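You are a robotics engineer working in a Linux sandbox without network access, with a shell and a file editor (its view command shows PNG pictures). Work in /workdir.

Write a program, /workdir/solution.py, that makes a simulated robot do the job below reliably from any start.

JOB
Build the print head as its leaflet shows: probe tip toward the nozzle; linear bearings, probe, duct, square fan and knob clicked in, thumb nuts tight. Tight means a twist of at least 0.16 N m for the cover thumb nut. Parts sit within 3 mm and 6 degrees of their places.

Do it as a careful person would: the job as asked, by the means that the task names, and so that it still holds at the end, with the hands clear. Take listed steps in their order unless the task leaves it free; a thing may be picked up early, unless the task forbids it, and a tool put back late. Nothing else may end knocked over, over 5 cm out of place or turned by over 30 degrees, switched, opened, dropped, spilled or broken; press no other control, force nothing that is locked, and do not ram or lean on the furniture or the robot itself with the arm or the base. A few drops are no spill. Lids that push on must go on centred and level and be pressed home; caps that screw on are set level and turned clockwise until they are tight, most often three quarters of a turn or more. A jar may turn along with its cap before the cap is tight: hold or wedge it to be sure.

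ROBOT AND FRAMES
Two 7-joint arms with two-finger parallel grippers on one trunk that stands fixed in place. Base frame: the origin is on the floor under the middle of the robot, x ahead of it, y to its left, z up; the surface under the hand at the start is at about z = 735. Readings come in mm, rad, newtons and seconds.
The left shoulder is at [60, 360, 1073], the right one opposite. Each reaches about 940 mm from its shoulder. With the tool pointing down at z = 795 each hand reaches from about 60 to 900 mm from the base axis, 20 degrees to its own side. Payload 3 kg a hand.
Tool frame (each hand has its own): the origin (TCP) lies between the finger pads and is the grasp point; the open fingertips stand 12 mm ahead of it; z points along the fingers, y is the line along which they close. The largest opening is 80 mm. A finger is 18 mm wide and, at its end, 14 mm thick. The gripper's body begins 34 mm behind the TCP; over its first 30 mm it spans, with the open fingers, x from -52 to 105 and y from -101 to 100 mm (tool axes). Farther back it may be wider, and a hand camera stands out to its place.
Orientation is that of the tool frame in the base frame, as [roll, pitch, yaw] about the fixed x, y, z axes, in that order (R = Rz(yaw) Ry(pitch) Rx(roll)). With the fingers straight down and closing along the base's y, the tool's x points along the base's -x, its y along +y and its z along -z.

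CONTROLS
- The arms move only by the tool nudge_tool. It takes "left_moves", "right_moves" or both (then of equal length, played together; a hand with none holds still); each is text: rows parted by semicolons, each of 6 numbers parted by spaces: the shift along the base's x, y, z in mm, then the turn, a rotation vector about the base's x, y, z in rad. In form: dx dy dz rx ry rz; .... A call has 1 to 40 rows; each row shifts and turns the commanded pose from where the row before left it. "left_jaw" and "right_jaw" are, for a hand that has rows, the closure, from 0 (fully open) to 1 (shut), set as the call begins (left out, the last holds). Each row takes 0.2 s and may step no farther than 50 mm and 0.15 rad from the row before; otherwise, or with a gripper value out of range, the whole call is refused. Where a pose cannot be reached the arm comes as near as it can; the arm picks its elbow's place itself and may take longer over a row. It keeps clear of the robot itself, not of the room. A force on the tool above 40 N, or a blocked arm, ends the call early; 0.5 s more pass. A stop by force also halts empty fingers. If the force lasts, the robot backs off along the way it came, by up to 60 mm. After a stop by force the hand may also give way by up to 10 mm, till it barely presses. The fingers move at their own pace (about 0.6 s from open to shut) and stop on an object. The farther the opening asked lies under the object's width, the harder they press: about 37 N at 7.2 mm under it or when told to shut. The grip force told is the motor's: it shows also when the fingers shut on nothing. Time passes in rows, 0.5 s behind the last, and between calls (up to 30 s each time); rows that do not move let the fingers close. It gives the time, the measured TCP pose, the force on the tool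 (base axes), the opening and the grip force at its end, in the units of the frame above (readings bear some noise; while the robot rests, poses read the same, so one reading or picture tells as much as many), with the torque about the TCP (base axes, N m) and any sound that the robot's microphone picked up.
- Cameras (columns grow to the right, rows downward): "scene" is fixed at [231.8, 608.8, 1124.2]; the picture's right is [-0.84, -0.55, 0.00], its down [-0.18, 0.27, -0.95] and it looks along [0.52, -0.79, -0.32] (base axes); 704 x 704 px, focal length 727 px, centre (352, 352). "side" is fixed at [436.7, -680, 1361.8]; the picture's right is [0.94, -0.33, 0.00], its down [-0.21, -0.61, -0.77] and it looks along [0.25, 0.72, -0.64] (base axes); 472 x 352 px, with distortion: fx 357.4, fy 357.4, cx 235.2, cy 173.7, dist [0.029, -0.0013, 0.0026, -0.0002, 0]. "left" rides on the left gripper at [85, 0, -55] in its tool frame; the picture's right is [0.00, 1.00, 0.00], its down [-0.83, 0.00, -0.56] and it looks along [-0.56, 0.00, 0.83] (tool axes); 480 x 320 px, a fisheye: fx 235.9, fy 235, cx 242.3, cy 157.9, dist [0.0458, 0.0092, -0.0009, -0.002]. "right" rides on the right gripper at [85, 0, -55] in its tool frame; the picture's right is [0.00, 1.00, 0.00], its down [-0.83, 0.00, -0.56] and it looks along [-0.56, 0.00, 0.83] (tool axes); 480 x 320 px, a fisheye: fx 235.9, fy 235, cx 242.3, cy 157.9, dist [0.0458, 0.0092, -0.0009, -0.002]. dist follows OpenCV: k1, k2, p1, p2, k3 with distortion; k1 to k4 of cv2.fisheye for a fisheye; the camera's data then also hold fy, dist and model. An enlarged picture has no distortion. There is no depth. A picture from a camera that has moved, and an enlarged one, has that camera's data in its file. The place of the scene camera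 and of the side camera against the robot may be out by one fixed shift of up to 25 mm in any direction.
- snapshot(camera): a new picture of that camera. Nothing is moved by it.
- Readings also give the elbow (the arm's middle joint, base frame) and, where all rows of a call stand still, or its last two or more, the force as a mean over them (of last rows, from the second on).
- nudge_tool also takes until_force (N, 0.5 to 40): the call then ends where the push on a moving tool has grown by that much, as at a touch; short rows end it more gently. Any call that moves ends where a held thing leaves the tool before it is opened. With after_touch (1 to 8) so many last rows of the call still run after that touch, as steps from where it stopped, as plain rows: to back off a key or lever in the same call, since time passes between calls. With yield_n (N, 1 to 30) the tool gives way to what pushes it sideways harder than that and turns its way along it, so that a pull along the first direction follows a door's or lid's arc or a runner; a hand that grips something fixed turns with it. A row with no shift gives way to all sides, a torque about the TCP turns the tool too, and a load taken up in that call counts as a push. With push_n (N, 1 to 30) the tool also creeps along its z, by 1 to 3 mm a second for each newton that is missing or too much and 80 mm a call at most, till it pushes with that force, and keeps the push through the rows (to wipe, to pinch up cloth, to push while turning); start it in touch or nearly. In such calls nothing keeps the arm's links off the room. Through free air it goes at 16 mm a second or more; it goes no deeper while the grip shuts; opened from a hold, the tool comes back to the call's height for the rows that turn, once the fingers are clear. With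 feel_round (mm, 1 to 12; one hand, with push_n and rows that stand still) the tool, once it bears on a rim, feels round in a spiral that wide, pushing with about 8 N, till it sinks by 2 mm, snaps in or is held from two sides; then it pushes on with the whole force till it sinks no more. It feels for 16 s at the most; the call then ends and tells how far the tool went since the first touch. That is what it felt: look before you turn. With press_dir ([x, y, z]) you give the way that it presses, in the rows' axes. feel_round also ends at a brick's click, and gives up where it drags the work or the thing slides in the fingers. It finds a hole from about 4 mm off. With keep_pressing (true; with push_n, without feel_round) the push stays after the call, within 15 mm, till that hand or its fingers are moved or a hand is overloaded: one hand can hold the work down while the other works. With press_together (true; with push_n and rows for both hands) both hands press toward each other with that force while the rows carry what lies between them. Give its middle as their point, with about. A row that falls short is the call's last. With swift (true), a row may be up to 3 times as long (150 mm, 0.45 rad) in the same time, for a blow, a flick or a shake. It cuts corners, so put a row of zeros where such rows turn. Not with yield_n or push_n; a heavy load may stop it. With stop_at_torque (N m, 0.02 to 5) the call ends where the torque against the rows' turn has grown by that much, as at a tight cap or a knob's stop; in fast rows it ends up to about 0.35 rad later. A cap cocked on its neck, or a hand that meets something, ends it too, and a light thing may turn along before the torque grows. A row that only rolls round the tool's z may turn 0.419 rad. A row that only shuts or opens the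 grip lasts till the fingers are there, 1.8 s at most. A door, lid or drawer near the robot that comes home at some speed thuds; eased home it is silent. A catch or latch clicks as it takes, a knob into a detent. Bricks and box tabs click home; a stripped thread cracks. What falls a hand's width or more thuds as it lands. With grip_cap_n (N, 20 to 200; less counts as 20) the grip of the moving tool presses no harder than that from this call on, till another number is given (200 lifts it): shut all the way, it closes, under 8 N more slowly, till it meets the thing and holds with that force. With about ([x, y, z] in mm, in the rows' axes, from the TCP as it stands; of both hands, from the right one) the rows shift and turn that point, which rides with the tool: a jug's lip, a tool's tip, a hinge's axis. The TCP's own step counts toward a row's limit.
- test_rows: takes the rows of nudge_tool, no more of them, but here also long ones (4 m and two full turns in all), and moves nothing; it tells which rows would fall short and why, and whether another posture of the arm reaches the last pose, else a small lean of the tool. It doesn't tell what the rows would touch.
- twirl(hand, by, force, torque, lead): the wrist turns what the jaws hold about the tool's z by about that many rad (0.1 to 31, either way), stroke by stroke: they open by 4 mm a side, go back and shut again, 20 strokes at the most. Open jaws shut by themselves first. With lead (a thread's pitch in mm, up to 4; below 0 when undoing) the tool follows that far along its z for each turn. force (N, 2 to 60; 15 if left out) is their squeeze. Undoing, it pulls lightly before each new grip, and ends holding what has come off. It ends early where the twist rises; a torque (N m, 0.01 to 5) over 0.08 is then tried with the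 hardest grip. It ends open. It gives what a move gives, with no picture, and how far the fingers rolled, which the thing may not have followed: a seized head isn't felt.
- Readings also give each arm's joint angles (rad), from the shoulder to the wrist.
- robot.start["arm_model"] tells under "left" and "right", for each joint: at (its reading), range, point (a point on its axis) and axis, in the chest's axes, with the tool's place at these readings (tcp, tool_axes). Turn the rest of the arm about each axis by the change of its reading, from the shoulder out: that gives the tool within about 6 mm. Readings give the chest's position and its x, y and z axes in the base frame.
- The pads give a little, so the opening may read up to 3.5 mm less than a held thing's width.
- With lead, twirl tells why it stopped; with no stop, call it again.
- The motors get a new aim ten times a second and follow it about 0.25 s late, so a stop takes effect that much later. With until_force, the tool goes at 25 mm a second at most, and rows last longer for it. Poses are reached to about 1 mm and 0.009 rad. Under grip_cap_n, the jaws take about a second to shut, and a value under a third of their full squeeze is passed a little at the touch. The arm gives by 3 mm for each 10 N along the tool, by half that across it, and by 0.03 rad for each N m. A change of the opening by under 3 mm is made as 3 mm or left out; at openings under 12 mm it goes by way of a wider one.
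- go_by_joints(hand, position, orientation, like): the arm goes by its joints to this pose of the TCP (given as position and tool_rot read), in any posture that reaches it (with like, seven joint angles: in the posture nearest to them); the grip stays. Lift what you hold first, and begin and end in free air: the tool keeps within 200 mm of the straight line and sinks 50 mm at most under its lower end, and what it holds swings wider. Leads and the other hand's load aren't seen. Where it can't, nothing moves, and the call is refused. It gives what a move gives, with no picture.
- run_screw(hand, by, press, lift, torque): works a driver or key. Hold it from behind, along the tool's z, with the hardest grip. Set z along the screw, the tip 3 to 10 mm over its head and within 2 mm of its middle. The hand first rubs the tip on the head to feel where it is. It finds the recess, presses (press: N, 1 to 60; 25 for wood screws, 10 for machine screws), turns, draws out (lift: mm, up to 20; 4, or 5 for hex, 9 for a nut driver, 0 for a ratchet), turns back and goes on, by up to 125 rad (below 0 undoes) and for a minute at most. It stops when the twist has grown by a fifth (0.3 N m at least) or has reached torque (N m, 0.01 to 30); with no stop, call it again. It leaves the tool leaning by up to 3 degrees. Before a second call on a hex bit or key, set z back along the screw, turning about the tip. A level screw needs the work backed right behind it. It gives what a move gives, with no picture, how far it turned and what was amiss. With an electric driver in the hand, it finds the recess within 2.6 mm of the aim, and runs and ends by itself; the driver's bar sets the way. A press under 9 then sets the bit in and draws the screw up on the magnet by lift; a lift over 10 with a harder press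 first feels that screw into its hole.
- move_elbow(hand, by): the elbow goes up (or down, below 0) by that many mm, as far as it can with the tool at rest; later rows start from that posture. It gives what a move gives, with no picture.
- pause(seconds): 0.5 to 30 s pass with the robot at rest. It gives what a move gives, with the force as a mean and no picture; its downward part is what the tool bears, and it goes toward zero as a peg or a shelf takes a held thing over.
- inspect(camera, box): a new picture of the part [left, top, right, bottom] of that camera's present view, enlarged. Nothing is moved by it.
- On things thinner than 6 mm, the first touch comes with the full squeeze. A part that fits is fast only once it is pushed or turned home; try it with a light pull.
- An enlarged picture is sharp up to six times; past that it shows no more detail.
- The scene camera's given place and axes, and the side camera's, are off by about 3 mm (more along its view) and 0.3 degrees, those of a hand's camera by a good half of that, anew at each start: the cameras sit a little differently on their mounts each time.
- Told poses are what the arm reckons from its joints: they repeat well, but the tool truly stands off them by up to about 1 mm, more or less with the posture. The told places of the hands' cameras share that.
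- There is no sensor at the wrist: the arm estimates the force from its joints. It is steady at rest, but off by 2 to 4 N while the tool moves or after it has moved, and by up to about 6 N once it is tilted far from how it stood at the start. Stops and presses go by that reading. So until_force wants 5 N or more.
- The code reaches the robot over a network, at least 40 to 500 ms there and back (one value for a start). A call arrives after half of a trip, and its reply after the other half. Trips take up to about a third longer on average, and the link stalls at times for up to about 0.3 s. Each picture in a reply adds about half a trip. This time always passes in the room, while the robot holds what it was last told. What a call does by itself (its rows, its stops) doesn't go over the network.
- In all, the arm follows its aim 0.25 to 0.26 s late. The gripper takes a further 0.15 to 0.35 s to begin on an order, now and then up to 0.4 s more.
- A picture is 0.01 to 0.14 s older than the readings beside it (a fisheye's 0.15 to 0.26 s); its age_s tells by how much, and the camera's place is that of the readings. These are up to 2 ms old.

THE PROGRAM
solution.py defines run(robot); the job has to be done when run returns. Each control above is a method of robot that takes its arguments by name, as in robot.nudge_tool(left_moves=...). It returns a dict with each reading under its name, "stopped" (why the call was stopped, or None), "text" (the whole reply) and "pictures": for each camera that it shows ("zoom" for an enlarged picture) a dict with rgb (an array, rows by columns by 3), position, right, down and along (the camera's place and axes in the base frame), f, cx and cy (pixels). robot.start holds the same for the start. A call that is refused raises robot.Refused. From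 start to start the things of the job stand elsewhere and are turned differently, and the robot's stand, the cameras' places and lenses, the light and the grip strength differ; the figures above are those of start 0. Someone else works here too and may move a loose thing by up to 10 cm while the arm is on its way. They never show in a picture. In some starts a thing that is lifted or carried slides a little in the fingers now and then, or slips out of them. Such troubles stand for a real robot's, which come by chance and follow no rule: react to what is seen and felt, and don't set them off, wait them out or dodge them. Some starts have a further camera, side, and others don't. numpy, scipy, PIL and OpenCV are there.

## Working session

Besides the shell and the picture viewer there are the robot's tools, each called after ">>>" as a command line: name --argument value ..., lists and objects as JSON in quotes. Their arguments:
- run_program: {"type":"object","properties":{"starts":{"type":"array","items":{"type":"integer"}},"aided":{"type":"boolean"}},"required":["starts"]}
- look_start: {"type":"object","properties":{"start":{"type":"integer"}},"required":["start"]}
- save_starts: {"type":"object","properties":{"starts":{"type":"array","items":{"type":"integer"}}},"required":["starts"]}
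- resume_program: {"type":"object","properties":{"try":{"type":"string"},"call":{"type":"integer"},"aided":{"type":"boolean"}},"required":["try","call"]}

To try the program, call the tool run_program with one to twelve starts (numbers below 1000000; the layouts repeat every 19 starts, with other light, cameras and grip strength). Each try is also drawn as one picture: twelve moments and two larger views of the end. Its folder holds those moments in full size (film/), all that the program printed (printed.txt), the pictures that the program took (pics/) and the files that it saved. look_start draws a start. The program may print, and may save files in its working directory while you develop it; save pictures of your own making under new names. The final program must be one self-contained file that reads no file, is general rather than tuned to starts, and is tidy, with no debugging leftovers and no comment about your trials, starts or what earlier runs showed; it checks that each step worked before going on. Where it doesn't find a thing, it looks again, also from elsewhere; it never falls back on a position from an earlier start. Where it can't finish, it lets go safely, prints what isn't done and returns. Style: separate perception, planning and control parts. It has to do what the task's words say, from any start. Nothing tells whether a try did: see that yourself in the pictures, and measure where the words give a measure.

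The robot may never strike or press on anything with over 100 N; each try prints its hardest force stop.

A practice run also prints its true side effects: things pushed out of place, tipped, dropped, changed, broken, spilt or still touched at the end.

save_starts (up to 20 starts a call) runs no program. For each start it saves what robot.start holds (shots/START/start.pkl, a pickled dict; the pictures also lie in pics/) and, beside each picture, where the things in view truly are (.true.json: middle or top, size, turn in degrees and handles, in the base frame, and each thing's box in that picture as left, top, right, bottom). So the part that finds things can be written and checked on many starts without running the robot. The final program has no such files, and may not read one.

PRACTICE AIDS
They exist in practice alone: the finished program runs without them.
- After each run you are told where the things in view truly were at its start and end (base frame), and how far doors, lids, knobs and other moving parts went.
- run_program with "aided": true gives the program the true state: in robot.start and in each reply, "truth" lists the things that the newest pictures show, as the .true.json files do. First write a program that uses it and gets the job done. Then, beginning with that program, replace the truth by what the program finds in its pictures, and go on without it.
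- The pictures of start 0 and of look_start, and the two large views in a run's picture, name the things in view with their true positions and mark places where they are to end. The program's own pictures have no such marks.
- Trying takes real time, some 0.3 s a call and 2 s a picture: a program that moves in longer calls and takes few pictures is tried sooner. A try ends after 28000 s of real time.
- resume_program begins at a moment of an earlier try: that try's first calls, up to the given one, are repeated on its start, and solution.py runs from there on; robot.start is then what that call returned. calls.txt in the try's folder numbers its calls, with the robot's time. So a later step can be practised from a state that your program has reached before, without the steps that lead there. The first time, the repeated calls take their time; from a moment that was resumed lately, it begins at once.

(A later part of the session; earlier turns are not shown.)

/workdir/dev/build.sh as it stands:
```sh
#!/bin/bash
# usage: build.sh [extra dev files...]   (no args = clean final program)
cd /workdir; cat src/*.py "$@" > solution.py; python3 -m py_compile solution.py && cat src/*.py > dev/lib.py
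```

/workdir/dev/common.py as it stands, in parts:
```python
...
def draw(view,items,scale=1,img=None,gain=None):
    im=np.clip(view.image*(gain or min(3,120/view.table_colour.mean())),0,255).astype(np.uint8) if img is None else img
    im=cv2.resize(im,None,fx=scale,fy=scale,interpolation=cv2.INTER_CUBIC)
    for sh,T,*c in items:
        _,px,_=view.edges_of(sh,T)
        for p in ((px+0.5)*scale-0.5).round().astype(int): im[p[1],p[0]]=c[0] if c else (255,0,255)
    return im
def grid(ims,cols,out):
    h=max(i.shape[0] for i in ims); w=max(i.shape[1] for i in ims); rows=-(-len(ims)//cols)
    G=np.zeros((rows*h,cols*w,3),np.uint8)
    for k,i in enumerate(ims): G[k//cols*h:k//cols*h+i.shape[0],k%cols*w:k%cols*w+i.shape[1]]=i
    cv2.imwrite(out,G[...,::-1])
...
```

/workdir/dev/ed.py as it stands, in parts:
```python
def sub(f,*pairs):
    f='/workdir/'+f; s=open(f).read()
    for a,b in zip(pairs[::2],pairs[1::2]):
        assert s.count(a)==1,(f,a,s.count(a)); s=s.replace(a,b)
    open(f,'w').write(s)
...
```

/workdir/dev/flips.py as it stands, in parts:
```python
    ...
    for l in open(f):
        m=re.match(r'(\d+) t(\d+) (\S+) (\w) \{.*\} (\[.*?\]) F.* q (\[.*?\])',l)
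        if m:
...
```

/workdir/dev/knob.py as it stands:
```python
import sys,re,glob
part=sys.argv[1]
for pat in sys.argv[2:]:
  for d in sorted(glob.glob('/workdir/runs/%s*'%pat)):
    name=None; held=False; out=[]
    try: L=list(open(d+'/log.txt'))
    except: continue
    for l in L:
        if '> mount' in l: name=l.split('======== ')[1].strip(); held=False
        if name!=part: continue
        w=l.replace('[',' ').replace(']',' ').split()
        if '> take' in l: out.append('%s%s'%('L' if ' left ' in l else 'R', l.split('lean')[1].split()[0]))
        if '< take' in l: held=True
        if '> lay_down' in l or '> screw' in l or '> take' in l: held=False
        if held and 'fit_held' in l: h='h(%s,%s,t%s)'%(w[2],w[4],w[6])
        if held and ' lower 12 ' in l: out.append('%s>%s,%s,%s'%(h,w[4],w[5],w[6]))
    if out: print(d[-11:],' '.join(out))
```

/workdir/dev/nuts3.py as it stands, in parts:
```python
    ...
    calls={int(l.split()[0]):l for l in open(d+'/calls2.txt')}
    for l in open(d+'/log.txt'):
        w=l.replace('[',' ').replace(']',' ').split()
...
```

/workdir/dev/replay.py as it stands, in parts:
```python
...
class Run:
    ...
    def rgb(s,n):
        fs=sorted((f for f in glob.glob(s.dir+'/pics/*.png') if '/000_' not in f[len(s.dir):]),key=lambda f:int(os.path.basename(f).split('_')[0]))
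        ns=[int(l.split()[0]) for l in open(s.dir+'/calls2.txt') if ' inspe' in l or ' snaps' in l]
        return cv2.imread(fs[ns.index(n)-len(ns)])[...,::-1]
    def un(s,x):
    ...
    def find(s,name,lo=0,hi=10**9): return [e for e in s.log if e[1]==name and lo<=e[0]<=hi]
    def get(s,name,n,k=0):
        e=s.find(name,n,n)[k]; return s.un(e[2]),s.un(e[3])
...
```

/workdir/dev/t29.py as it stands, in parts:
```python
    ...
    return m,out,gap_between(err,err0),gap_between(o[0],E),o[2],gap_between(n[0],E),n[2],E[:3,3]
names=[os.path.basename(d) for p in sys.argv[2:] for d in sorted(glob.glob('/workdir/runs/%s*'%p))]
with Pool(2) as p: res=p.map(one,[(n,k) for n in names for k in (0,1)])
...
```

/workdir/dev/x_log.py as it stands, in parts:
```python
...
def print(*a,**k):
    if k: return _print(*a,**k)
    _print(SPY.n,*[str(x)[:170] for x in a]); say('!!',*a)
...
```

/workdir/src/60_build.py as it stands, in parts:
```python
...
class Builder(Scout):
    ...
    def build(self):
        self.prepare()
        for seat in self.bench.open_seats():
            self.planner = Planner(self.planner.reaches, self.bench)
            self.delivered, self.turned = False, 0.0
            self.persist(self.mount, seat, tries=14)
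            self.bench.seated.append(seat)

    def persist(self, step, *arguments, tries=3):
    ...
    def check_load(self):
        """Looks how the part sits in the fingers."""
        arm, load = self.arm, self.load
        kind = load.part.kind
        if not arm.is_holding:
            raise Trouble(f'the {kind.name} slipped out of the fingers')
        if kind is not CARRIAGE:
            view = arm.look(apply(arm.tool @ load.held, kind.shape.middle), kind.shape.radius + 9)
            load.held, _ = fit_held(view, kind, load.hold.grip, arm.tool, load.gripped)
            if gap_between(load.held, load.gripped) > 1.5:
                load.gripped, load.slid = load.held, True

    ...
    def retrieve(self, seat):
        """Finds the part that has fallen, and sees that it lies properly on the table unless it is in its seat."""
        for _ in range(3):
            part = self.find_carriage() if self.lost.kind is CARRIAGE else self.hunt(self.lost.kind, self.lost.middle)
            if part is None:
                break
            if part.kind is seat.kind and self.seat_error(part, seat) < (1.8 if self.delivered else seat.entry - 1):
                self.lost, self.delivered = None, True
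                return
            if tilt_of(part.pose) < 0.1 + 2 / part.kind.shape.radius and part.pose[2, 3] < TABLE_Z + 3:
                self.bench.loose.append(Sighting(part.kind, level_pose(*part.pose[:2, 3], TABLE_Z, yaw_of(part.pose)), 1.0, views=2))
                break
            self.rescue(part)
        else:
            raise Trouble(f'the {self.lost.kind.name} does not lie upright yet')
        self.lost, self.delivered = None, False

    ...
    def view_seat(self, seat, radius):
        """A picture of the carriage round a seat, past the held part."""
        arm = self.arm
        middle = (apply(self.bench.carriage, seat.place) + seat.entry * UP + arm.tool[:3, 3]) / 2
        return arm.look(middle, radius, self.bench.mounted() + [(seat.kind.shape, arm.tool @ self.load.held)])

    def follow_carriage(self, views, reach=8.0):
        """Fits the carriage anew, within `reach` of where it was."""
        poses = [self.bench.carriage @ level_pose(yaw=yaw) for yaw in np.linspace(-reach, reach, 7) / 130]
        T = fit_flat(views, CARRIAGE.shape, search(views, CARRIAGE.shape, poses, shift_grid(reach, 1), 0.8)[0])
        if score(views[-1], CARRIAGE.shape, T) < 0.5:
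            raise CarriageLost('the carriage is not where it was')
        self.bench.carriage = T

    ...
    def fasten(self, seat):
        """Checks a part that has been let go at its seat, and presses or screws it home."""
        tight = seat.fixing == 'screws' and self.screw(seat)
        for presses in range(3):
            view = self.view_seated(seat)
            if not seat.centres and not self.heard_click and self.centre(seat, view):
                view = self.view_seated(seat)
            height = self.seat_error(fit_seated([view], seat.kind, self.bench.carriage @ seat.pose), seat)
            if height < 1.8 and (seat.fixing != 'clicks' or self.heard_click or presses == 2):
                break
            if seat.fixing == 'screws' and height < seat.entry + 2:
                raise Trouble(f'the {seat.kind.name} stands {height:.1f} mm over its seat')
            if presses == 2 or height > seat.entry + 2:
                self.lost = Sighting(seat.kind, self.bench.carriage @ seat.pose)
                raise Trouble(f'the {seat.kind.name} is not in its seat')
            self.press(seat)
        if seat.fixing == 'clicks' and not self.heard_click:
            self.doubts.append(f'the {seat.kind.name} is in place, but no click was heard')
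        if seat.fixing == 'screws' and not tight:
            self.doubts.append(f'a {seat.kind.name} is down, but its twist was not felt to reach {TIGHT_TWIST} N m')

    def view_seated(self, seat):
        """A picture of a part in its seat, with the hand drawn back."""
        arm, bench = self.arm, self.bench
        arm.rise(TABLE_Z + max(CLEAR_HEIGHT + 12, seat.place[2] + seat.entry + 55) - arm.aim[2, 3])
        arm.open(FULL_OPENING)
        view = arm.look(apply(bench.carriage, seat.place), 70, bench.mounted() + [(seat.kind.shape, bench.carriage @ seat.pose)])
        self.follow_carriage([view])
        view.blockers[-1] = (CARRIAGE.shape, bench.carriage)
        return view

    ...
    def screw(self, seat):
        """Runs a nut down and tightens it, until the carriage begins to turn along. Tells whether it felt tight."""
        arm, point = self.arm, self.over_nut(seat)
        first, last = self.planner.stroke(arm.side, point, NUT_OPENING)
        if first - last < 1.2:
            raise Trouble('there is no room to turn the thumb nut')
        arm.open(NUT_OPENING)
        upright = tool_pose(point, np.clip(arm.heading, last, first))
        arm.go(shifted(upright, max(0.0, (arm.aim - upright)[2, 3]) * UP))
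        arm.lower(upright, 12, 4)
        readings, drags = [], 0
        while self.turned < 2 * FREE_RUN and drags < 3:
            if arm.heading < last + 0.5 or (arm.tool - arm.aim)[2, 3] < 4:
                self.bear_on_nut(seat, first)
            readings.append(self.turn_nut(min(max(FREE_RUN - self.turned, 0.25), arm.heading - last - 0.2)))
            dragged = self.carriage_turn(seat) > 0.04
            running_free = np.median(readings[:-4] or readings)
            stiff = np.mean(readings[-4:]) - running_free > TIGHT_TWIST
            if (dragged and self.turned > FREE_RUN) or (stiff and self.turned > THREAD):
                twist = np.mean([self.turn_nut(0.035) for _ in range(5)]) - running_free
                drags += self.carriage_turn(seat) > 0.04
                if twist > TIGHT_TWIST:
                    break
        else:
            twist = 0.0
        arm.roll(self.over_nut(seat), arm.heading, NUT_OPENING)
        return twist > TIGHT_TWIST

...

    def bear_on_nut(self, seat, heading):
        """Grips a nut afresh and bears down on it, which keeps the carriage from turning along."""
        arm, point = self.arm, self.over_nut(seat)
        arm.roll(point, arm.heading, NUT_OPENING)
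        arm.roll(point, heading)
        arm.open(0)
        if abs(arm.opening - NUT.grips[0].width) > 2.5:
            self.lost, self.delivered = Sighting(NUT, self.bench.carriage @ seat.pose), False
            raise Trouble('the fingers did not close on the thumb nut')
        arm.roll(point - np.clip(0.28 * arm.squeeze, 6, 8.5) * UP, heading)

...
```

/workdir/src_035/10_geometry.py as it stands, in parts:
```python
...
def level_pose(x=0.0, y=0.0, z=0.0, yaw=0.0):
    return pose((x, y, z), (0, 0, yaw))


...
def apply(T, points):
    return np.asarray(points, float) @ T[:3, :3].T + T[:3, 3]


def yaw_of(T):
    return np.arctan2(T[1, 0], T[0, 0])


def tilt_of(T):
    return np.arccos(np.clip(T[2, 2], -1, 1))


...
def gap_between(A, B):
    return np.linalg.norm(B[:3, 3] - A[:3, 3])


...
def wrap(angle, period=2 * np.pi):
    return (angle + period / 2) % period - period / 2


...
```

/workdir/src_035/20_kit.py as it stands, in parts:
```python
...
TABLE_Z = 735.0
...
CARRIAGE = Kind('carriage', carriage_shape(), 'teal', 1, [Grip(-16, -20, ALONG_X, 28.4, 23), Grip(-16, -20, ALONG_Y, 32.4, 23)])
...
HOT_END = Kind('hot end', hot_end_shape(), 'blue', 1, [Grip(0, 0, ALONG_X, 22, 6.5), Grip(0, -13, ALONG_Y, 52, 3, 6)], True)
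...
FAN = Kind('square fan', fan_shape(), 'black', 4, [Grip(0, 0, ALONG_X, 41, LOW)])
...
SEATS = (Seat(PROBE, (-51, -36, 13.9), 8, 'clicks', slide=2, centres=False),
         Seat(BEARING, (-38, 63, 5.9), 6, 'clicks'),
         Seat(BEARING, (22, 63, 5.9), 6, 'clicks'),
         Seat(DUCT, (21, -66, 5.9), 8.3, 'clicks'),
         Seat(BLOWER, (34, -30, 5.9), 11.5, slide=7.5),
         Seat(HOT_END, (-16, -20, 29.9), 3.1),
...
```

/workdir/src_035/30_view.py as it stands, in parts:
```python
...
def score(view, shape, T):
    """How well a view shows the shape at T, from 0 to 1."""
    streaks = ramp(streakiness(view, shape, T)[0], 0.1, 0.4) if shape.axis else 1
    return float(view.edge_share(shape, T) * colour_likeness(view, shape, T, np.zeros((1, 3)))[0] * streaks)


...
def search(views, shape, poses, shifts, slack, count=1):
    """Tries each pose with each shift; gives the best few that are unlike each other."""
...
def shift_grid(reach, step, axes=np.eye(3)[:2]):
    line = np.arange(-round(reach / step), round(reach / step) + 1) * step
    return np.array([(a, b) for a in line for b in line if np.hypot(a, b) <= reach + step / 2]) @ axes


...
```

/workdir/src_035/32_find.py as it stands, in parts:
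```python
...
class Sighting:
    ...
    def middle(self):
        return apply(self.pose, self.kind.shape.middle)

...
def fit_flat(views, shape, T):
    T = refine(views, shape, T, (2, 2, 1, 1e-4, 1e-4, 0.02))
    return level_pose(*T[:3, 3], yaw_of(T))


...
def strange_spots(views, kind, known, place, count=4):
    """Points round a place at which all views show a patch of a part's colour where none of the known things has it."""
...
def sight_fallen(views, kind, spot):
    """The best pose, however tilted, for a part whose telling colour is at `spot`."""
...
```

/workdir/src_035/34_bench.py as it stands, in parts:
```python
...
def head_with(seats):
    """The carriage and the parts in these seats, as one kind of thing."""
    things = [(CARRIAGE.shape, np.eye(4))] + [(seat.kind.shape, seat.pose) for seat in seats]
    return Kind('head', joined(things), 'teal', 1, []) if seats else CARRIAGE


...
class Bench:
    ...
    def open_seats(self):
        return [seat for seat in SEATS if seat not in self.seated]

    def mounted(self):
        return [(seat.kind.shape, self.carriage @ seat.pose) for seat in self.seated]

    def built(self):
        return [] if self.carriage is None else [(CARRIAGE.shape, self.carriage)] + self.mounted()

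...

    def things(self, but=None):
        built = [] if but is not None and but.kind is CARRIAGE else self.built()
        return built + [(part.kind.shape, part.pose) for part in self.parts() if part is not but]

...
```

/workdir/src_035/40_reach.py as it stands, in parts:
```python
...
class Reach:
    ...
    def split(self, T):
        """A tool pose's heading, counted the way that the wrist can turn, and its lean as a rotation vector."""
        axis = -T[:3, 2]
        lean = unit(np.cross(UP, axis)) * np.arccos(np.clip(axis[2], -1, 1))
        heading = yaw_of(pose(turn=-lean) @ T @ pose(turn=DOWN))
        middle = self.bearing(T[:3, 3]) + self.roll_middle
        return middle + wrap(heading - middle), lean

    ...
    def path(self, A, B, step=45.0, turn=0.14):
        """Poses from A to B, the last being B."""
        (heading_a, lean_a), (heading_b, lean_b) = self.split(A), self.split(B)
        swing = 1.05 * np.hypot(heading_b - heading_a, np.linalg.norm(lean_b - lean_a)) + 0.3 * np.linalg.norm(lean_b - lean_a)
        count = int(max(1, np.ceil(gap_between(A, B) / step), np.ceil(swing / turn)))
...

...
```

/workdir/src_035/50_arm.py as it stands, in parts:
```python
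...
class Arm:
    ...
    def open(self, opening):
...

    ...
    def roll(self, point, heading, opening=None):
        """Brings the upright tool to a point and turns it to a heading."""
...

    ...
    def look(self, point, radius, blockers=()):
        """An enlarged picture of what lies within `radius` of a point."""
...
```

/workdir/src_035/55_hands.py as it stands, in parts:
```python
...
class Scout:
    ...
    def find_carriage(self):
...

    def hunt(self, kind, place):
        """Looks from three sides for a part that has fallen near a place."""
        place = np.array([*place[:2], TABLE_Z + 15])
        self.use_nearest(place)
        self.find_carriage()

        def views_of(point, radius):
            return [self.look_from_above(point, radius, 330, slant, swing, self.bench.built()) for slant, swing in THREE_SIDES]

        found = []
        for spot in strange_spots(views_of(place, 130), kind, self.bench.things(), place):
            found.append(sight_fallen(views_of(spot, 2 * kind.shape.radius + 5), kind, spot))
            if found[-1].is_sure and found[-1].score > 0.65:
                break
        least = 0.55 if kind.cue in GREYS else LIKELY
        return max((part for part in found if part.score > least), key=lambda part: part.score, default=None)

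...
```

View /workdir/pics/a.png

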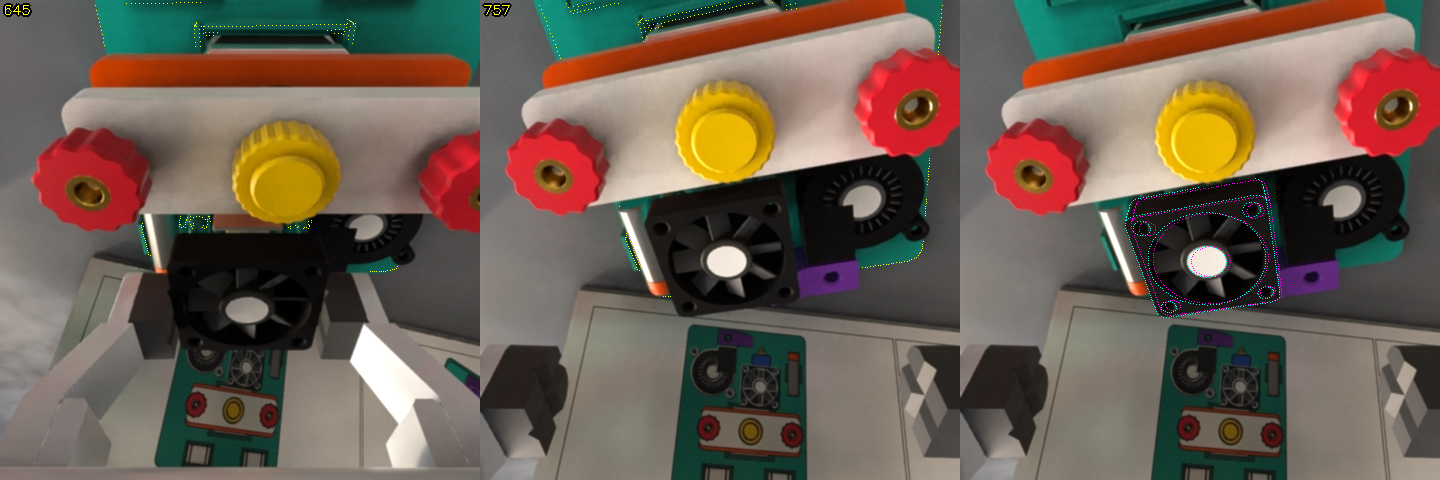

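```bash
cd /workdir/dev; grep -n "^def joined" -A12 ../src/*.py | cut -d- -f3- ; cat > t30.py <<'E'
from replay import *
import sys,re,collections
from multiprocessing import Pool
np.set_printoptions(precision=2,suppress=True,linewidth=200)
def one(name):
    r=Run(name); out=[]
    calls={int(l.split()[0]):l for l in open(r.dir+'/calls2.txt')}
    k=-1; last=None; cur=None; prev=None
    for l in open(r.dir+'/log.txt'):
        n=int(l.split()[0])
        if '> mount' in l: seat,bench=r.un(r.find('mount',n,n)[-1][2]); held=False
        if '> take' in l: lean=float(l.split('lean')[1].split()[0]); held=False; g0=' g0 ' in l
        if '< take' in l: held=True
        if '> lay_down' in l: held=False
        if 'fit_flat' in l: last=n
        if 'fit_held' in l: lh=n
        if held and ' lower 12 ' in l: cur=(last,n,lh)
        if cur and ('fit_seated' in l or '> screw' in l):
            if held and SEATS.index(seat)>=7:
                (views,sh,T0),T=r.get('fit_flat',cur[0]); ha,(H,_)=r.get('fit_held',cur[2])
                tool=ha[3].copy(); tool[:3,3]=eval(re.search(r'\} (\[.*?\])',calls[cur[1]]).group(1)); ref=(tool@H)[:3,3]
                for v in views: v.blockers=[v.blockers[0],v.blockers[-1]]
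                head=head_with(tuple(SEATS[:SEATS.index(seat)])).shape
                T2=fit_flat(views,head,T0)
                out.append((seat.kind.name,name,*[np.r_[(apply(X,seat.place)-ref)[:2],X[2,3]-735] for X in (T,T2)],np.degrees(wrap(yaw_of(T)-yaw_of(T2))),score(views[-1],head,T2)))
            cur=None; held=False
    return out
names=[os.path.basename(d) for p in sys.argv[1:] for d in sorted(glob.glob('/workdir/runs/%s*'%p)) if '033_start76' not in d]
with Pool(2) as p: res=sum(p.map(one,names),[])
for kind in dict.fromkeys(r[0] for r in res):
    R=[r for r in res if r[0]==kind]; a=np.array([r[2] for r in R]); b=np.array([r[3] for r in R])
    print('%-14s n%d'%(kind,len(R)),'old rms',np.sqrt((a**2).mean(0)),'head rms',np.sqrt((b**2).mean(0)),'diff rms %.2f max %.2f'%(np.sqrt(((a-b)[:,:2]**2).sum(1).mean()),np.hypot(*(a-b)[:,:2].T).max()),'yaw sd %.2f'%np.std([r[4] for r in R]),'min score %.2f'%min(r[5] for r in R))
E
time OMP_NUM_THREADS=1 timeout 570 python3 t30.py 032 033 035
```

```text
../src/10_geometry.py:218:def joined(things):
    """One shape made of (shape, pose) pairs."""
    return Shape([(apply(T, points), colour) for shape, T in things for points, colour in shape.solids], spacing=1.5)


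def thin_out(items, most):
    return items if most is None or len(items) <= most else items[np.linspace(0, len(items) - 1, most).astype(int)]

multiprocessing.pool.RemoteTraceback: 
"""
Traceback (most recent call last):
  File "/workdir/dev/t30.py", line 17, in one
    if held and ' lower 12 ' in l: cur=(last,n,lh)
       ^^^^
UnboundLocalError: cannot access local variable 'held' where it is not associated with a value
"""

The above exception was the direct cause of the following exception:

Traceback (most recent call last):
  File "/workdir/dev/t30.py", line 29, in <module>
    with Pool(2) as p: res=sum(p.map(one,names),[])
                               ~~~~~^^^^^^^^^^^
UnboundLocalError: cannot access local variable 'held' where it is not associated with a value

real	0m0.707s
user	0m0.633s
sys	0m0.088s
```

```bash
cd /workdir/dev; sed -i 's/k=-1; last=None; cur=None; prev=None/last=None; cur=None; held=False/' t30.py; time OMP_NUM_THREADS=1 timeout 570 python3 t30.py 032 033 035 2>&1 | tail -9
```

```text
extruder body  n35 old rms [0.58 0.5  0.51] head rms [0.63 0.55 0.47] diff rms 0.26 max 1.00 yaw sd 0.07 min score 0.64
idler wheel    n35 old rms [0.52 0.73 0.52] head rms [0.56 0.75 0.49] diff rms 0.20 max 0.84 yaw sd 0.12 min score 0.63
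drive gear     n35 old rms [0.54 0.53 0.58] head rms [0.61 0.53 0.57] diff rms 0.21 max 0.58 yaw sd 0.05 min score 0.66
cover          n35 old rms [0.53 0.33 0.49] head rms [0.62 0.41 0.53] diff rms 0.28 max 0.70 yaw sd 0.08 min score 0.70
thumb nut      n70 old rms [0.49 0.36 0.37] head rms [0.5  0.38 0.39] diff rms 0.22 max 0.97 yaw sd 0.09 min score 0.70
knob           n35 old rms [0.52 0.46 0.44] head rms [0.54 0.52 0.44] diff rms 0.20 max 0.52 yaw sd 0.11 min score 0.69
square fan     n35 old rms [0.51 0.45 0.46] head rms [0.53 0.46 0.5 ] diff rms 0.40 max 1.39 yaw sd 0.23 min score 0.61
real	0m31.237s
user	0m52.879s
sys	0m0.952s
```

```bash
cd /workdir/dev; python3 - <<'E'
from replay import *
np.set_printoptions(precision=1,suppress=True,linewidth=200)
head=head_with(tuple(SEATS[:-1])).shape
for name in ('035_start82','032_start62'):
    r=Run(name); n0=[e[0] for e in r.find('mount') if e[2][0][1]==14][0]; T2=None
    for e in r.find('fit_flat',n0+1,760):
        (views,sh,T0),T=r.un(e[2]),e[3]
        for v in views: v.blockers=[v.blockers[0],v.blockers[-1]]
        T2=T0 if T2 is None else T2; reach=8
        poses=[T2@level_pose(yaw=y) for y in np.linspace(-reach,reach,7)/130]
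        T2=fit_flat(views,head,search(views,head,poses,shift_grid(reach,1),0.8)[0])
        print(e[0],'old',apply(T,SEATS[-1].place),'%.1f'%np.degrees(yaw_of(T)),'head',apply(T2,SEATS[-1].place),'%.1f %.2f'%(np.degrees(yaw_of(T2)),score(views[-1],head,T2)))
E
```

```text
628 old [652.2 -60.5 781.9] 98.8 head [652.2 -60.4 781.8] 98.9 0.79
630 old [652.2 -60.5 781.9] 98.8 head [652.2 -60.4 781.8] 98.9 0.75
637 old [652.4 -59.8 781.7] 98.6 head [652.4 -60.3 781.7] 98.6 0.81
645 old [653.7 -58.5 781.4] 99.5 head [653.4 -59.7 781.5] 98.6 0.81
651 old [654.  -56.5 781.9] 101.2 head [653.3 -59.8 781.5] 98.8 0.80
659 old [654.3 -57.5 782.1] 101.8 head [653.3 -60.1 781.6] 98.6 0.79
666 old [653.6 -55.4 781.5] 102.5 head [653.3 -59.9 781.5] 98.8 0.78
674 old [652.9 -54.9 781.8] 102.6 head [653.1 -59.8 781.8] 98.8 0.77
682 old [654.6 -57.5 781.7] 101.8 head [653.6 -60.  781.4] 98.7 0.80
690 old [653.9 -55.9 781.4] 102.0 head [654.  -59.8 781.2] 98.8 0.81
698 old [654.9 -55.8 781.3] 101.6 head [654.1 -59.5 781.4] 98.7 0.82
736 old [653.7 -59.7 781.7] 98.3 head [653.7 -59.6 781.6] 98.4 0.82
738 old [652.6 -58.5 781.3] 99.3 head [653.7 -59.4 781.2] 98.6 0.82
747 old [653.3 -57.2 780.3] 98.5 head [652.3 -58.7 781.9] 99.2 0.84
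752 old [655.4 -56.7 779.7] 99.0 head [653.9 -58.1 781.7] 99.3 0.86
757 old [656.1 -56.3 779.8] 99.1 head [654.3 -57.5 781.9] 99.2 0.85
700 old [557.9 110.  781.7] -133.2 head [557.9 110.  781.5] -133.2 0.77
702 old [558.7 108.8 781.4] -133.1 head [558.9 108.9 781. ] -133.3 0.86
710 old [558.3 110.  781.2] -133.4 head [558.4 109.8 781.3] -133.3 0.84
718 old [558.1 111.  781.5] -133.6 head [558.4 110.7 781.6] -133.6 0.89
```

```bash
cd /workdir/dev; python3 - <<'E'
from ed import *
sub('src/34_bench.py',
"    def things(self, but=None):",
'''    def landmark(self):
        """The shape by which to follow the carriage, and what hides some of it. At last, too little shows of the carriage alone."""
        return (CARRIAGE.shape, self.mounted()) if len(self.open_seats()) > 1 else (self.head().shape, [])

    def things(self, but=None):''')
sub('src/60_build.py',
"return arm.look(middle, radius, self.bench.mounted() + [","return arm.look(middle, radius, self.bench.landmark()[1] + [",
"""        T = fit_flat(views, CARRIAGE.shape, search(views, CARRIAGE.shape, poses, shift_grid(reach, 1), 0.8)[0])
        if score(views[-1], CARRIAGE.shape, T) < 0.5:
""","""        shape = self.bench.landmark()[0]
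        T = fit_flat(views, shape, search(views, shape, poses, shift_grid(reach, 1), 0.8)[0])
        if score(views[-1], shape, T) < 0.5:
""",
"70, bench.mounted() + [","70, bench.landmark()[1] + [",
"view.blockers[-1] = (CARRIAGE.shape, bench.carriage)","view.blockers[1:] = bench.built()",
"            if height < 1.8 and (seat.fixing != 'clicks' or self.heard_click or presses == 2):\n",
"""            clicked = seat.fixing == 'clicks' and self.heard_click
            if height < (3 if clicked else 1.8) and (seat.fixing != 'clicks' or clicked or presses == 2):
""",
"        if seat.fixing == 'clicks' and not self.heard_click:\n            self.doubts","        if seat.fixing == 'clicks' and not clicked:\n            self.doubts",
"            self.delivered, self.turned = False, 0.0\n","""            self.delivered, self.turned = False, 0.0
            for arm in self.arms.values():
                arm.sounds.clear()
""",
"self.bear_on_nut(seat, first)","self.bear_on_nut(seat, first, point)",
'''    def bear_on_nut(self, seat, heading):
        """Grips a nut afresh and bears down on it, which keeps the carriage from turning along."""''',
'''    def bear_on_nut(self, seat, heading, home):
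        """Grips a nut afresh, draws it back to `home` and bears down on it, which keeps the carriage from turning along."""''',
"arm.roll(point - np.clip(","arm.roll(home - np.clip(",
"""            part = self.find_carriage() if self.lost.kind is CARRIAGE else self.hunt(self.lost.kind, self.lost.middle)
""","""            at_seat = gap_between(self.lost.pose, self.bench.carriage @ seat.pose) < 10
            part = self.find_carriage() if self.lost.kind is CARRIAGE else self.hunt(self.lost, at_seat)
""")
sub('src/55_hands.py',
'''    def hunt(self, kind, place):
        """Looks from three sides for a part that has fallen near a place."""
        place = np.array([*place[:2], TABLE_Z + 15])
''','''    def hunt(self, lost, may_be_there):
        """Looks from three sides for a part near where it was lost, and at that very place if it may still be there."""
        kind, place = lost.kind, np.array([*lost.middle[:2], TABLE_Z + 15])
''',
"for spot in strange_spots(views_of(place, 130)","for spot in [lost.middle] * int(may_be_there) + strange_spots(views_of(place, 130)")
E
cd ..; dev/build.sh dev/x_log.py; grep -n "hunt(" dev/x_*.py | cut -c1-120 | grep -v x_resume; grep -n "blockers" src/30_view.py | cut -c1-150; cd dev; python3 - <<'E'
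from replay import *
np.set_printoptions(precision=1,suppress=True,linewidth=200)
r=Run('035_start82'); e=r.find('strange_spots',760,775)[0]; a=r.un(e[2])
s=sight_fallen(a[0],FAN,np.array([656.1,-56.3,785.])); print(s.score,s.middle,np.degrees(tilt_of(s.pose)),np.degrees(yaw_of(s.pose)))
E
./lg.sh 035_start77 205 292 | grep -E "take|lower 12|closely" | cut -c1-90;./lg.sh 035_start77 215 226 | grep fit_; ./lg.sh 035_start72 147 168 | grep -E "take|held|closely" | cut -c1-90; ./lg.sh 035_start83 285 304 | grep -E "take|held|closely" | cut -c1-90
```

```text
dev/x_flip.py:20:                part=self.hunt(kind,self.lost.middle); seen.append(part and int(np.degrees(tilt_of(part
22:    `blockers` are (shape, pose) pairs that may stand in the way, and `usual_table` is the table's colour in other pictures.
25:    def __init__(self, picture, mount_error=np.eye(4), blockers=(), told=None, usual_table=None):
35:        self.blockers = list(blockers)
74:        for shape, T in self.blockers:
0.8397403402475394 [654.7 -57.4 787.1] 0.2620927653300415 9.94485018581632
208 lower 12 False [-0.5  1.3 -0.3] []
209 fit_closely [0.  0.1 0.7][0. 0. 0.] 0.92 0.94
212 < take 21.1
221 lower 12 True [ 0.9  0.6 10.6] []
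229 lower 12 True [ 0.4  0.2 10.3] []
237 lower 12 True [0.2 0.4 9.8] []
243 lower 12 True [ 0.7  0.4 10.9] []
251 lower 12 True [ 0.2  1.1 10. ] []
258 lower 12 True [0.6 0.2 9.9] []
265 lower 12 True [ 0.1  0.7 10.5] []
272 lower 12 True [ 0.5  0.2 11. ] []
278 lower 12 True [ 0.9  0.9 10.2] []
284 lower 12 True [ 0.7  0.5 10. ] []
215 fit_flat [ 0.4 -0.2 -0.4][0.  0.  0.6] 0.93
217 fit_flat [-0.2  0.5  0.1][0.  0.  0.5] 0.90
218 fit_held [-0.  -0.   0.5][ 0.4 -0.2  0.1] 0.94
224 fit_flat [0.4 0.  0.1][0.  0.  0.1] 0.91
225 fit_held [-0.  -0.1  0.5][ 0.3 -0.2  0. ] 0.94
149 > take bearing [ 527.5 -109.7  742.5] 1.00 v2 right g0 f0 lean 0.00 play 14 cost 0.4
155 fit_closely [ 0.1 -0.1 -0.4][-0.  -0.  -1.4] 0.97 0.98
158 < take 23.3
160 fit_held [ 0.  -0.1 -0.9][ 0.   3.9 -0.5] 1.00
164 fit_held [0. 0. 0.][ 0.1  0.5 -0.2] 0.98
168 !! Trying again: the bearing did not go in as it was held
286 > take extruder body [667.1 123.2 743.8] 1.00 v2 left g0 f0 lean -0.15 play 14 cost 0.
291 fit_closely [-0.3  0.  -0.4][ 0. -0. -0.] 0.86 0.93
294 < take 36.9
296 fit_held [ 0.9 -0.1  0.6][-0.1 -4.   0.1] 0.93
300 fit_held [-0.   0.1  0. ][ 0.1 -0.1 -0.1] 0.87
304 !! Trying again: the extruder body did not go in as it was held
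```

```bash
cd /workdir/dev; grep -E "take hot|lower 12" ../runs/035_start77/log.txt | awk '$1>198 && $1<345 && ($1<210 || $1>292)' | cut -c1-100; python3 - <<'E'
from replay import *
r=Run('035_start77'); ims=[]
a,T=r.get('fit_flat',224); ims.append(draw(a[0][-1],[(CARRIAGE.shape,T,(255,255,0))]))
a,res=r.get('fit_held',225); ims.append(draw(a[0],[(HOT_END.shape,a[3]@res[0],(0,255,255))]))
grid(ims,2,'/workdir/pics/a.png')
E
python3 knob.py "hot end" 035 033 | grep -v 035_start77 | sed 's/h([^)]*)//g' | cut -c5-70 | paste - - -; sed -n '/^def hot_end_shape/,/^def /p;/^def carriage_shape/,/^def /p' ../src/20_kit.py | cut -c1-160
```

```text
199 lower 12 False [-0.5  0.3  0.2] []
203 > take hot end [685.1  87.3 743. ] 0.86 v2 right g0 f0 lean 0.45 play 14 cost 2.4
208 lower 12 False [-0.5  1.3 -0.3] []
311 > take hot end [528.1 146.8 743. ] 1.00 v2 left g0 f1 lean -0.15 play 14 cost 0.6
315 lower 12 False [ 1.1 -1.3  0.4] ['snap']
329 lower 12 True [ 0.8 -0.4  5.6] []
337 lower 12 False [ 0.1  0.2 -0.4] []
start72 R0.00 >1.,0.7,6.5	start76 R0.00 >-0.1,0.1,6.1	start80 L0.30 >0.3,-0.4,6.7
start81 R0.00 >-0.2,0.4,5.7	start82 L0.45 >0.2,-0.1,8.6 >-0.7,0.5,5.6	start83 R0.00 >0.5,0.5,5.9
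start84 R0.00 >0.5,0.2,5.9	start85 R0.00 >-0.1,0.3,6.3	start86 R0.00 >1.,0.4,6.2
start87 R0.00 L0.00 >-0.7,0.,6.	start88 R0.00 L0.00 >0.2,-0.3,5.7	start69 R0.00 >1.,0.4,5.8
start70 L0.00 >0.5,-0.1,5.5	start71 R-0.30 >0.3,0.2,7.6 >0.5,0.2,5.8	start72 R0.00 >0.8,-0.2,5.3
start73 L0.00 >0.1,-0.5,5.8	start74 L-0.30 >0.6,-0.3,7.	start75 L0.15 >0.,-0.1,6.1
start76 R0.00 >1.,0.4,5.7	start77 R0.00 >0.3,0.8,5.4	start78 R0.00 >1.,0.5,6.9
start79 R0.00 >0.4,0.4,6.	start80 L0.00 >0.2,-0.2,5.8	
def carriage_shape():
    teal = [block(128, 152, 0, 5.9, corner=7.1)]
    teal += pocket(24.6, 15.6, 11.9, -38, 63) + pocket(24.6, 15.6, 11.9, 22, 63) + pocket(43.2, 43.2, 14.9, -8, 22)
    teal += pocket(23, 27, 33, -16, -20) + [block(23, 27, 5.9, 29.9, -16, -20)]
    teal += wall_pair(12.6, 17.2, 21.9, -51, -36, 1) + [block(12.6, 17.2, 5.9, 13.8, -51, -36)]
    teal += [peg(2, 5.9, 17.4, 14.5, -10.4), peg(2, 5.9, 17.4, 55, -48), peg(2.9, 5.9, 14.2, 21, -66)]
    for x, y in square_of(16, -16, -20):
        teal += [post(2.7, 5.9, 46.5, x, y, 16), peg(1.5, 46.5, 51.5, x, y)]
    teal += [post(5, 5.9, 29.5, x, 22) for x in (-50, 34)]
    studs = [peg(2.4, 29.5, 63.9, x, 22) for x in (-50, 34)]
    return Shape([(s, 'teal') for s in teal] + [(s, 'metal') for s in studs], spacing=1.2)


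def probe_shape():
def hot_end_shape():
    metal = [block(21.9, 1.6, 0, 15.9, 0, y) for y in np.linspace(-12.2, 12.2, 8)]
    metal += [block(14, 25, 1.5, 14.5), prism(circle(2, 0, 8, 12), -20, -13, 1)]
    nozzle = np.r_[prism(circle(3, 0, 8, 12), -35, -31, 1), [[0, -39, 8]]]
    return Shape([(s, 'metal') for s in metal] + [(block(19.6, 11.9, 1.2, 14.8, 0, -26, 1.5, 3), 'blue'), (nozzle, 'metal')])


def motor_shape():
```

View /workdir/pics/a.png

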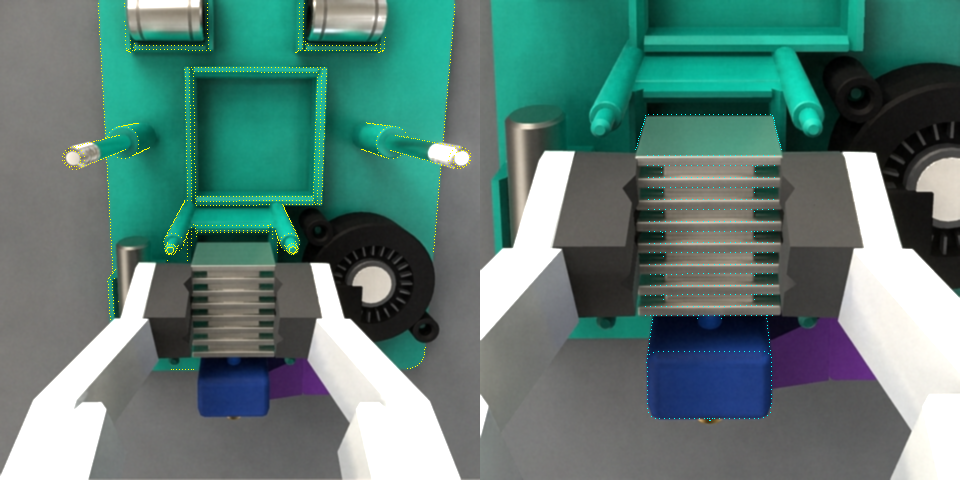

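```bash
cd /workdir; dev/build.sh dev/x_log.py
```

```text
(no output)
```

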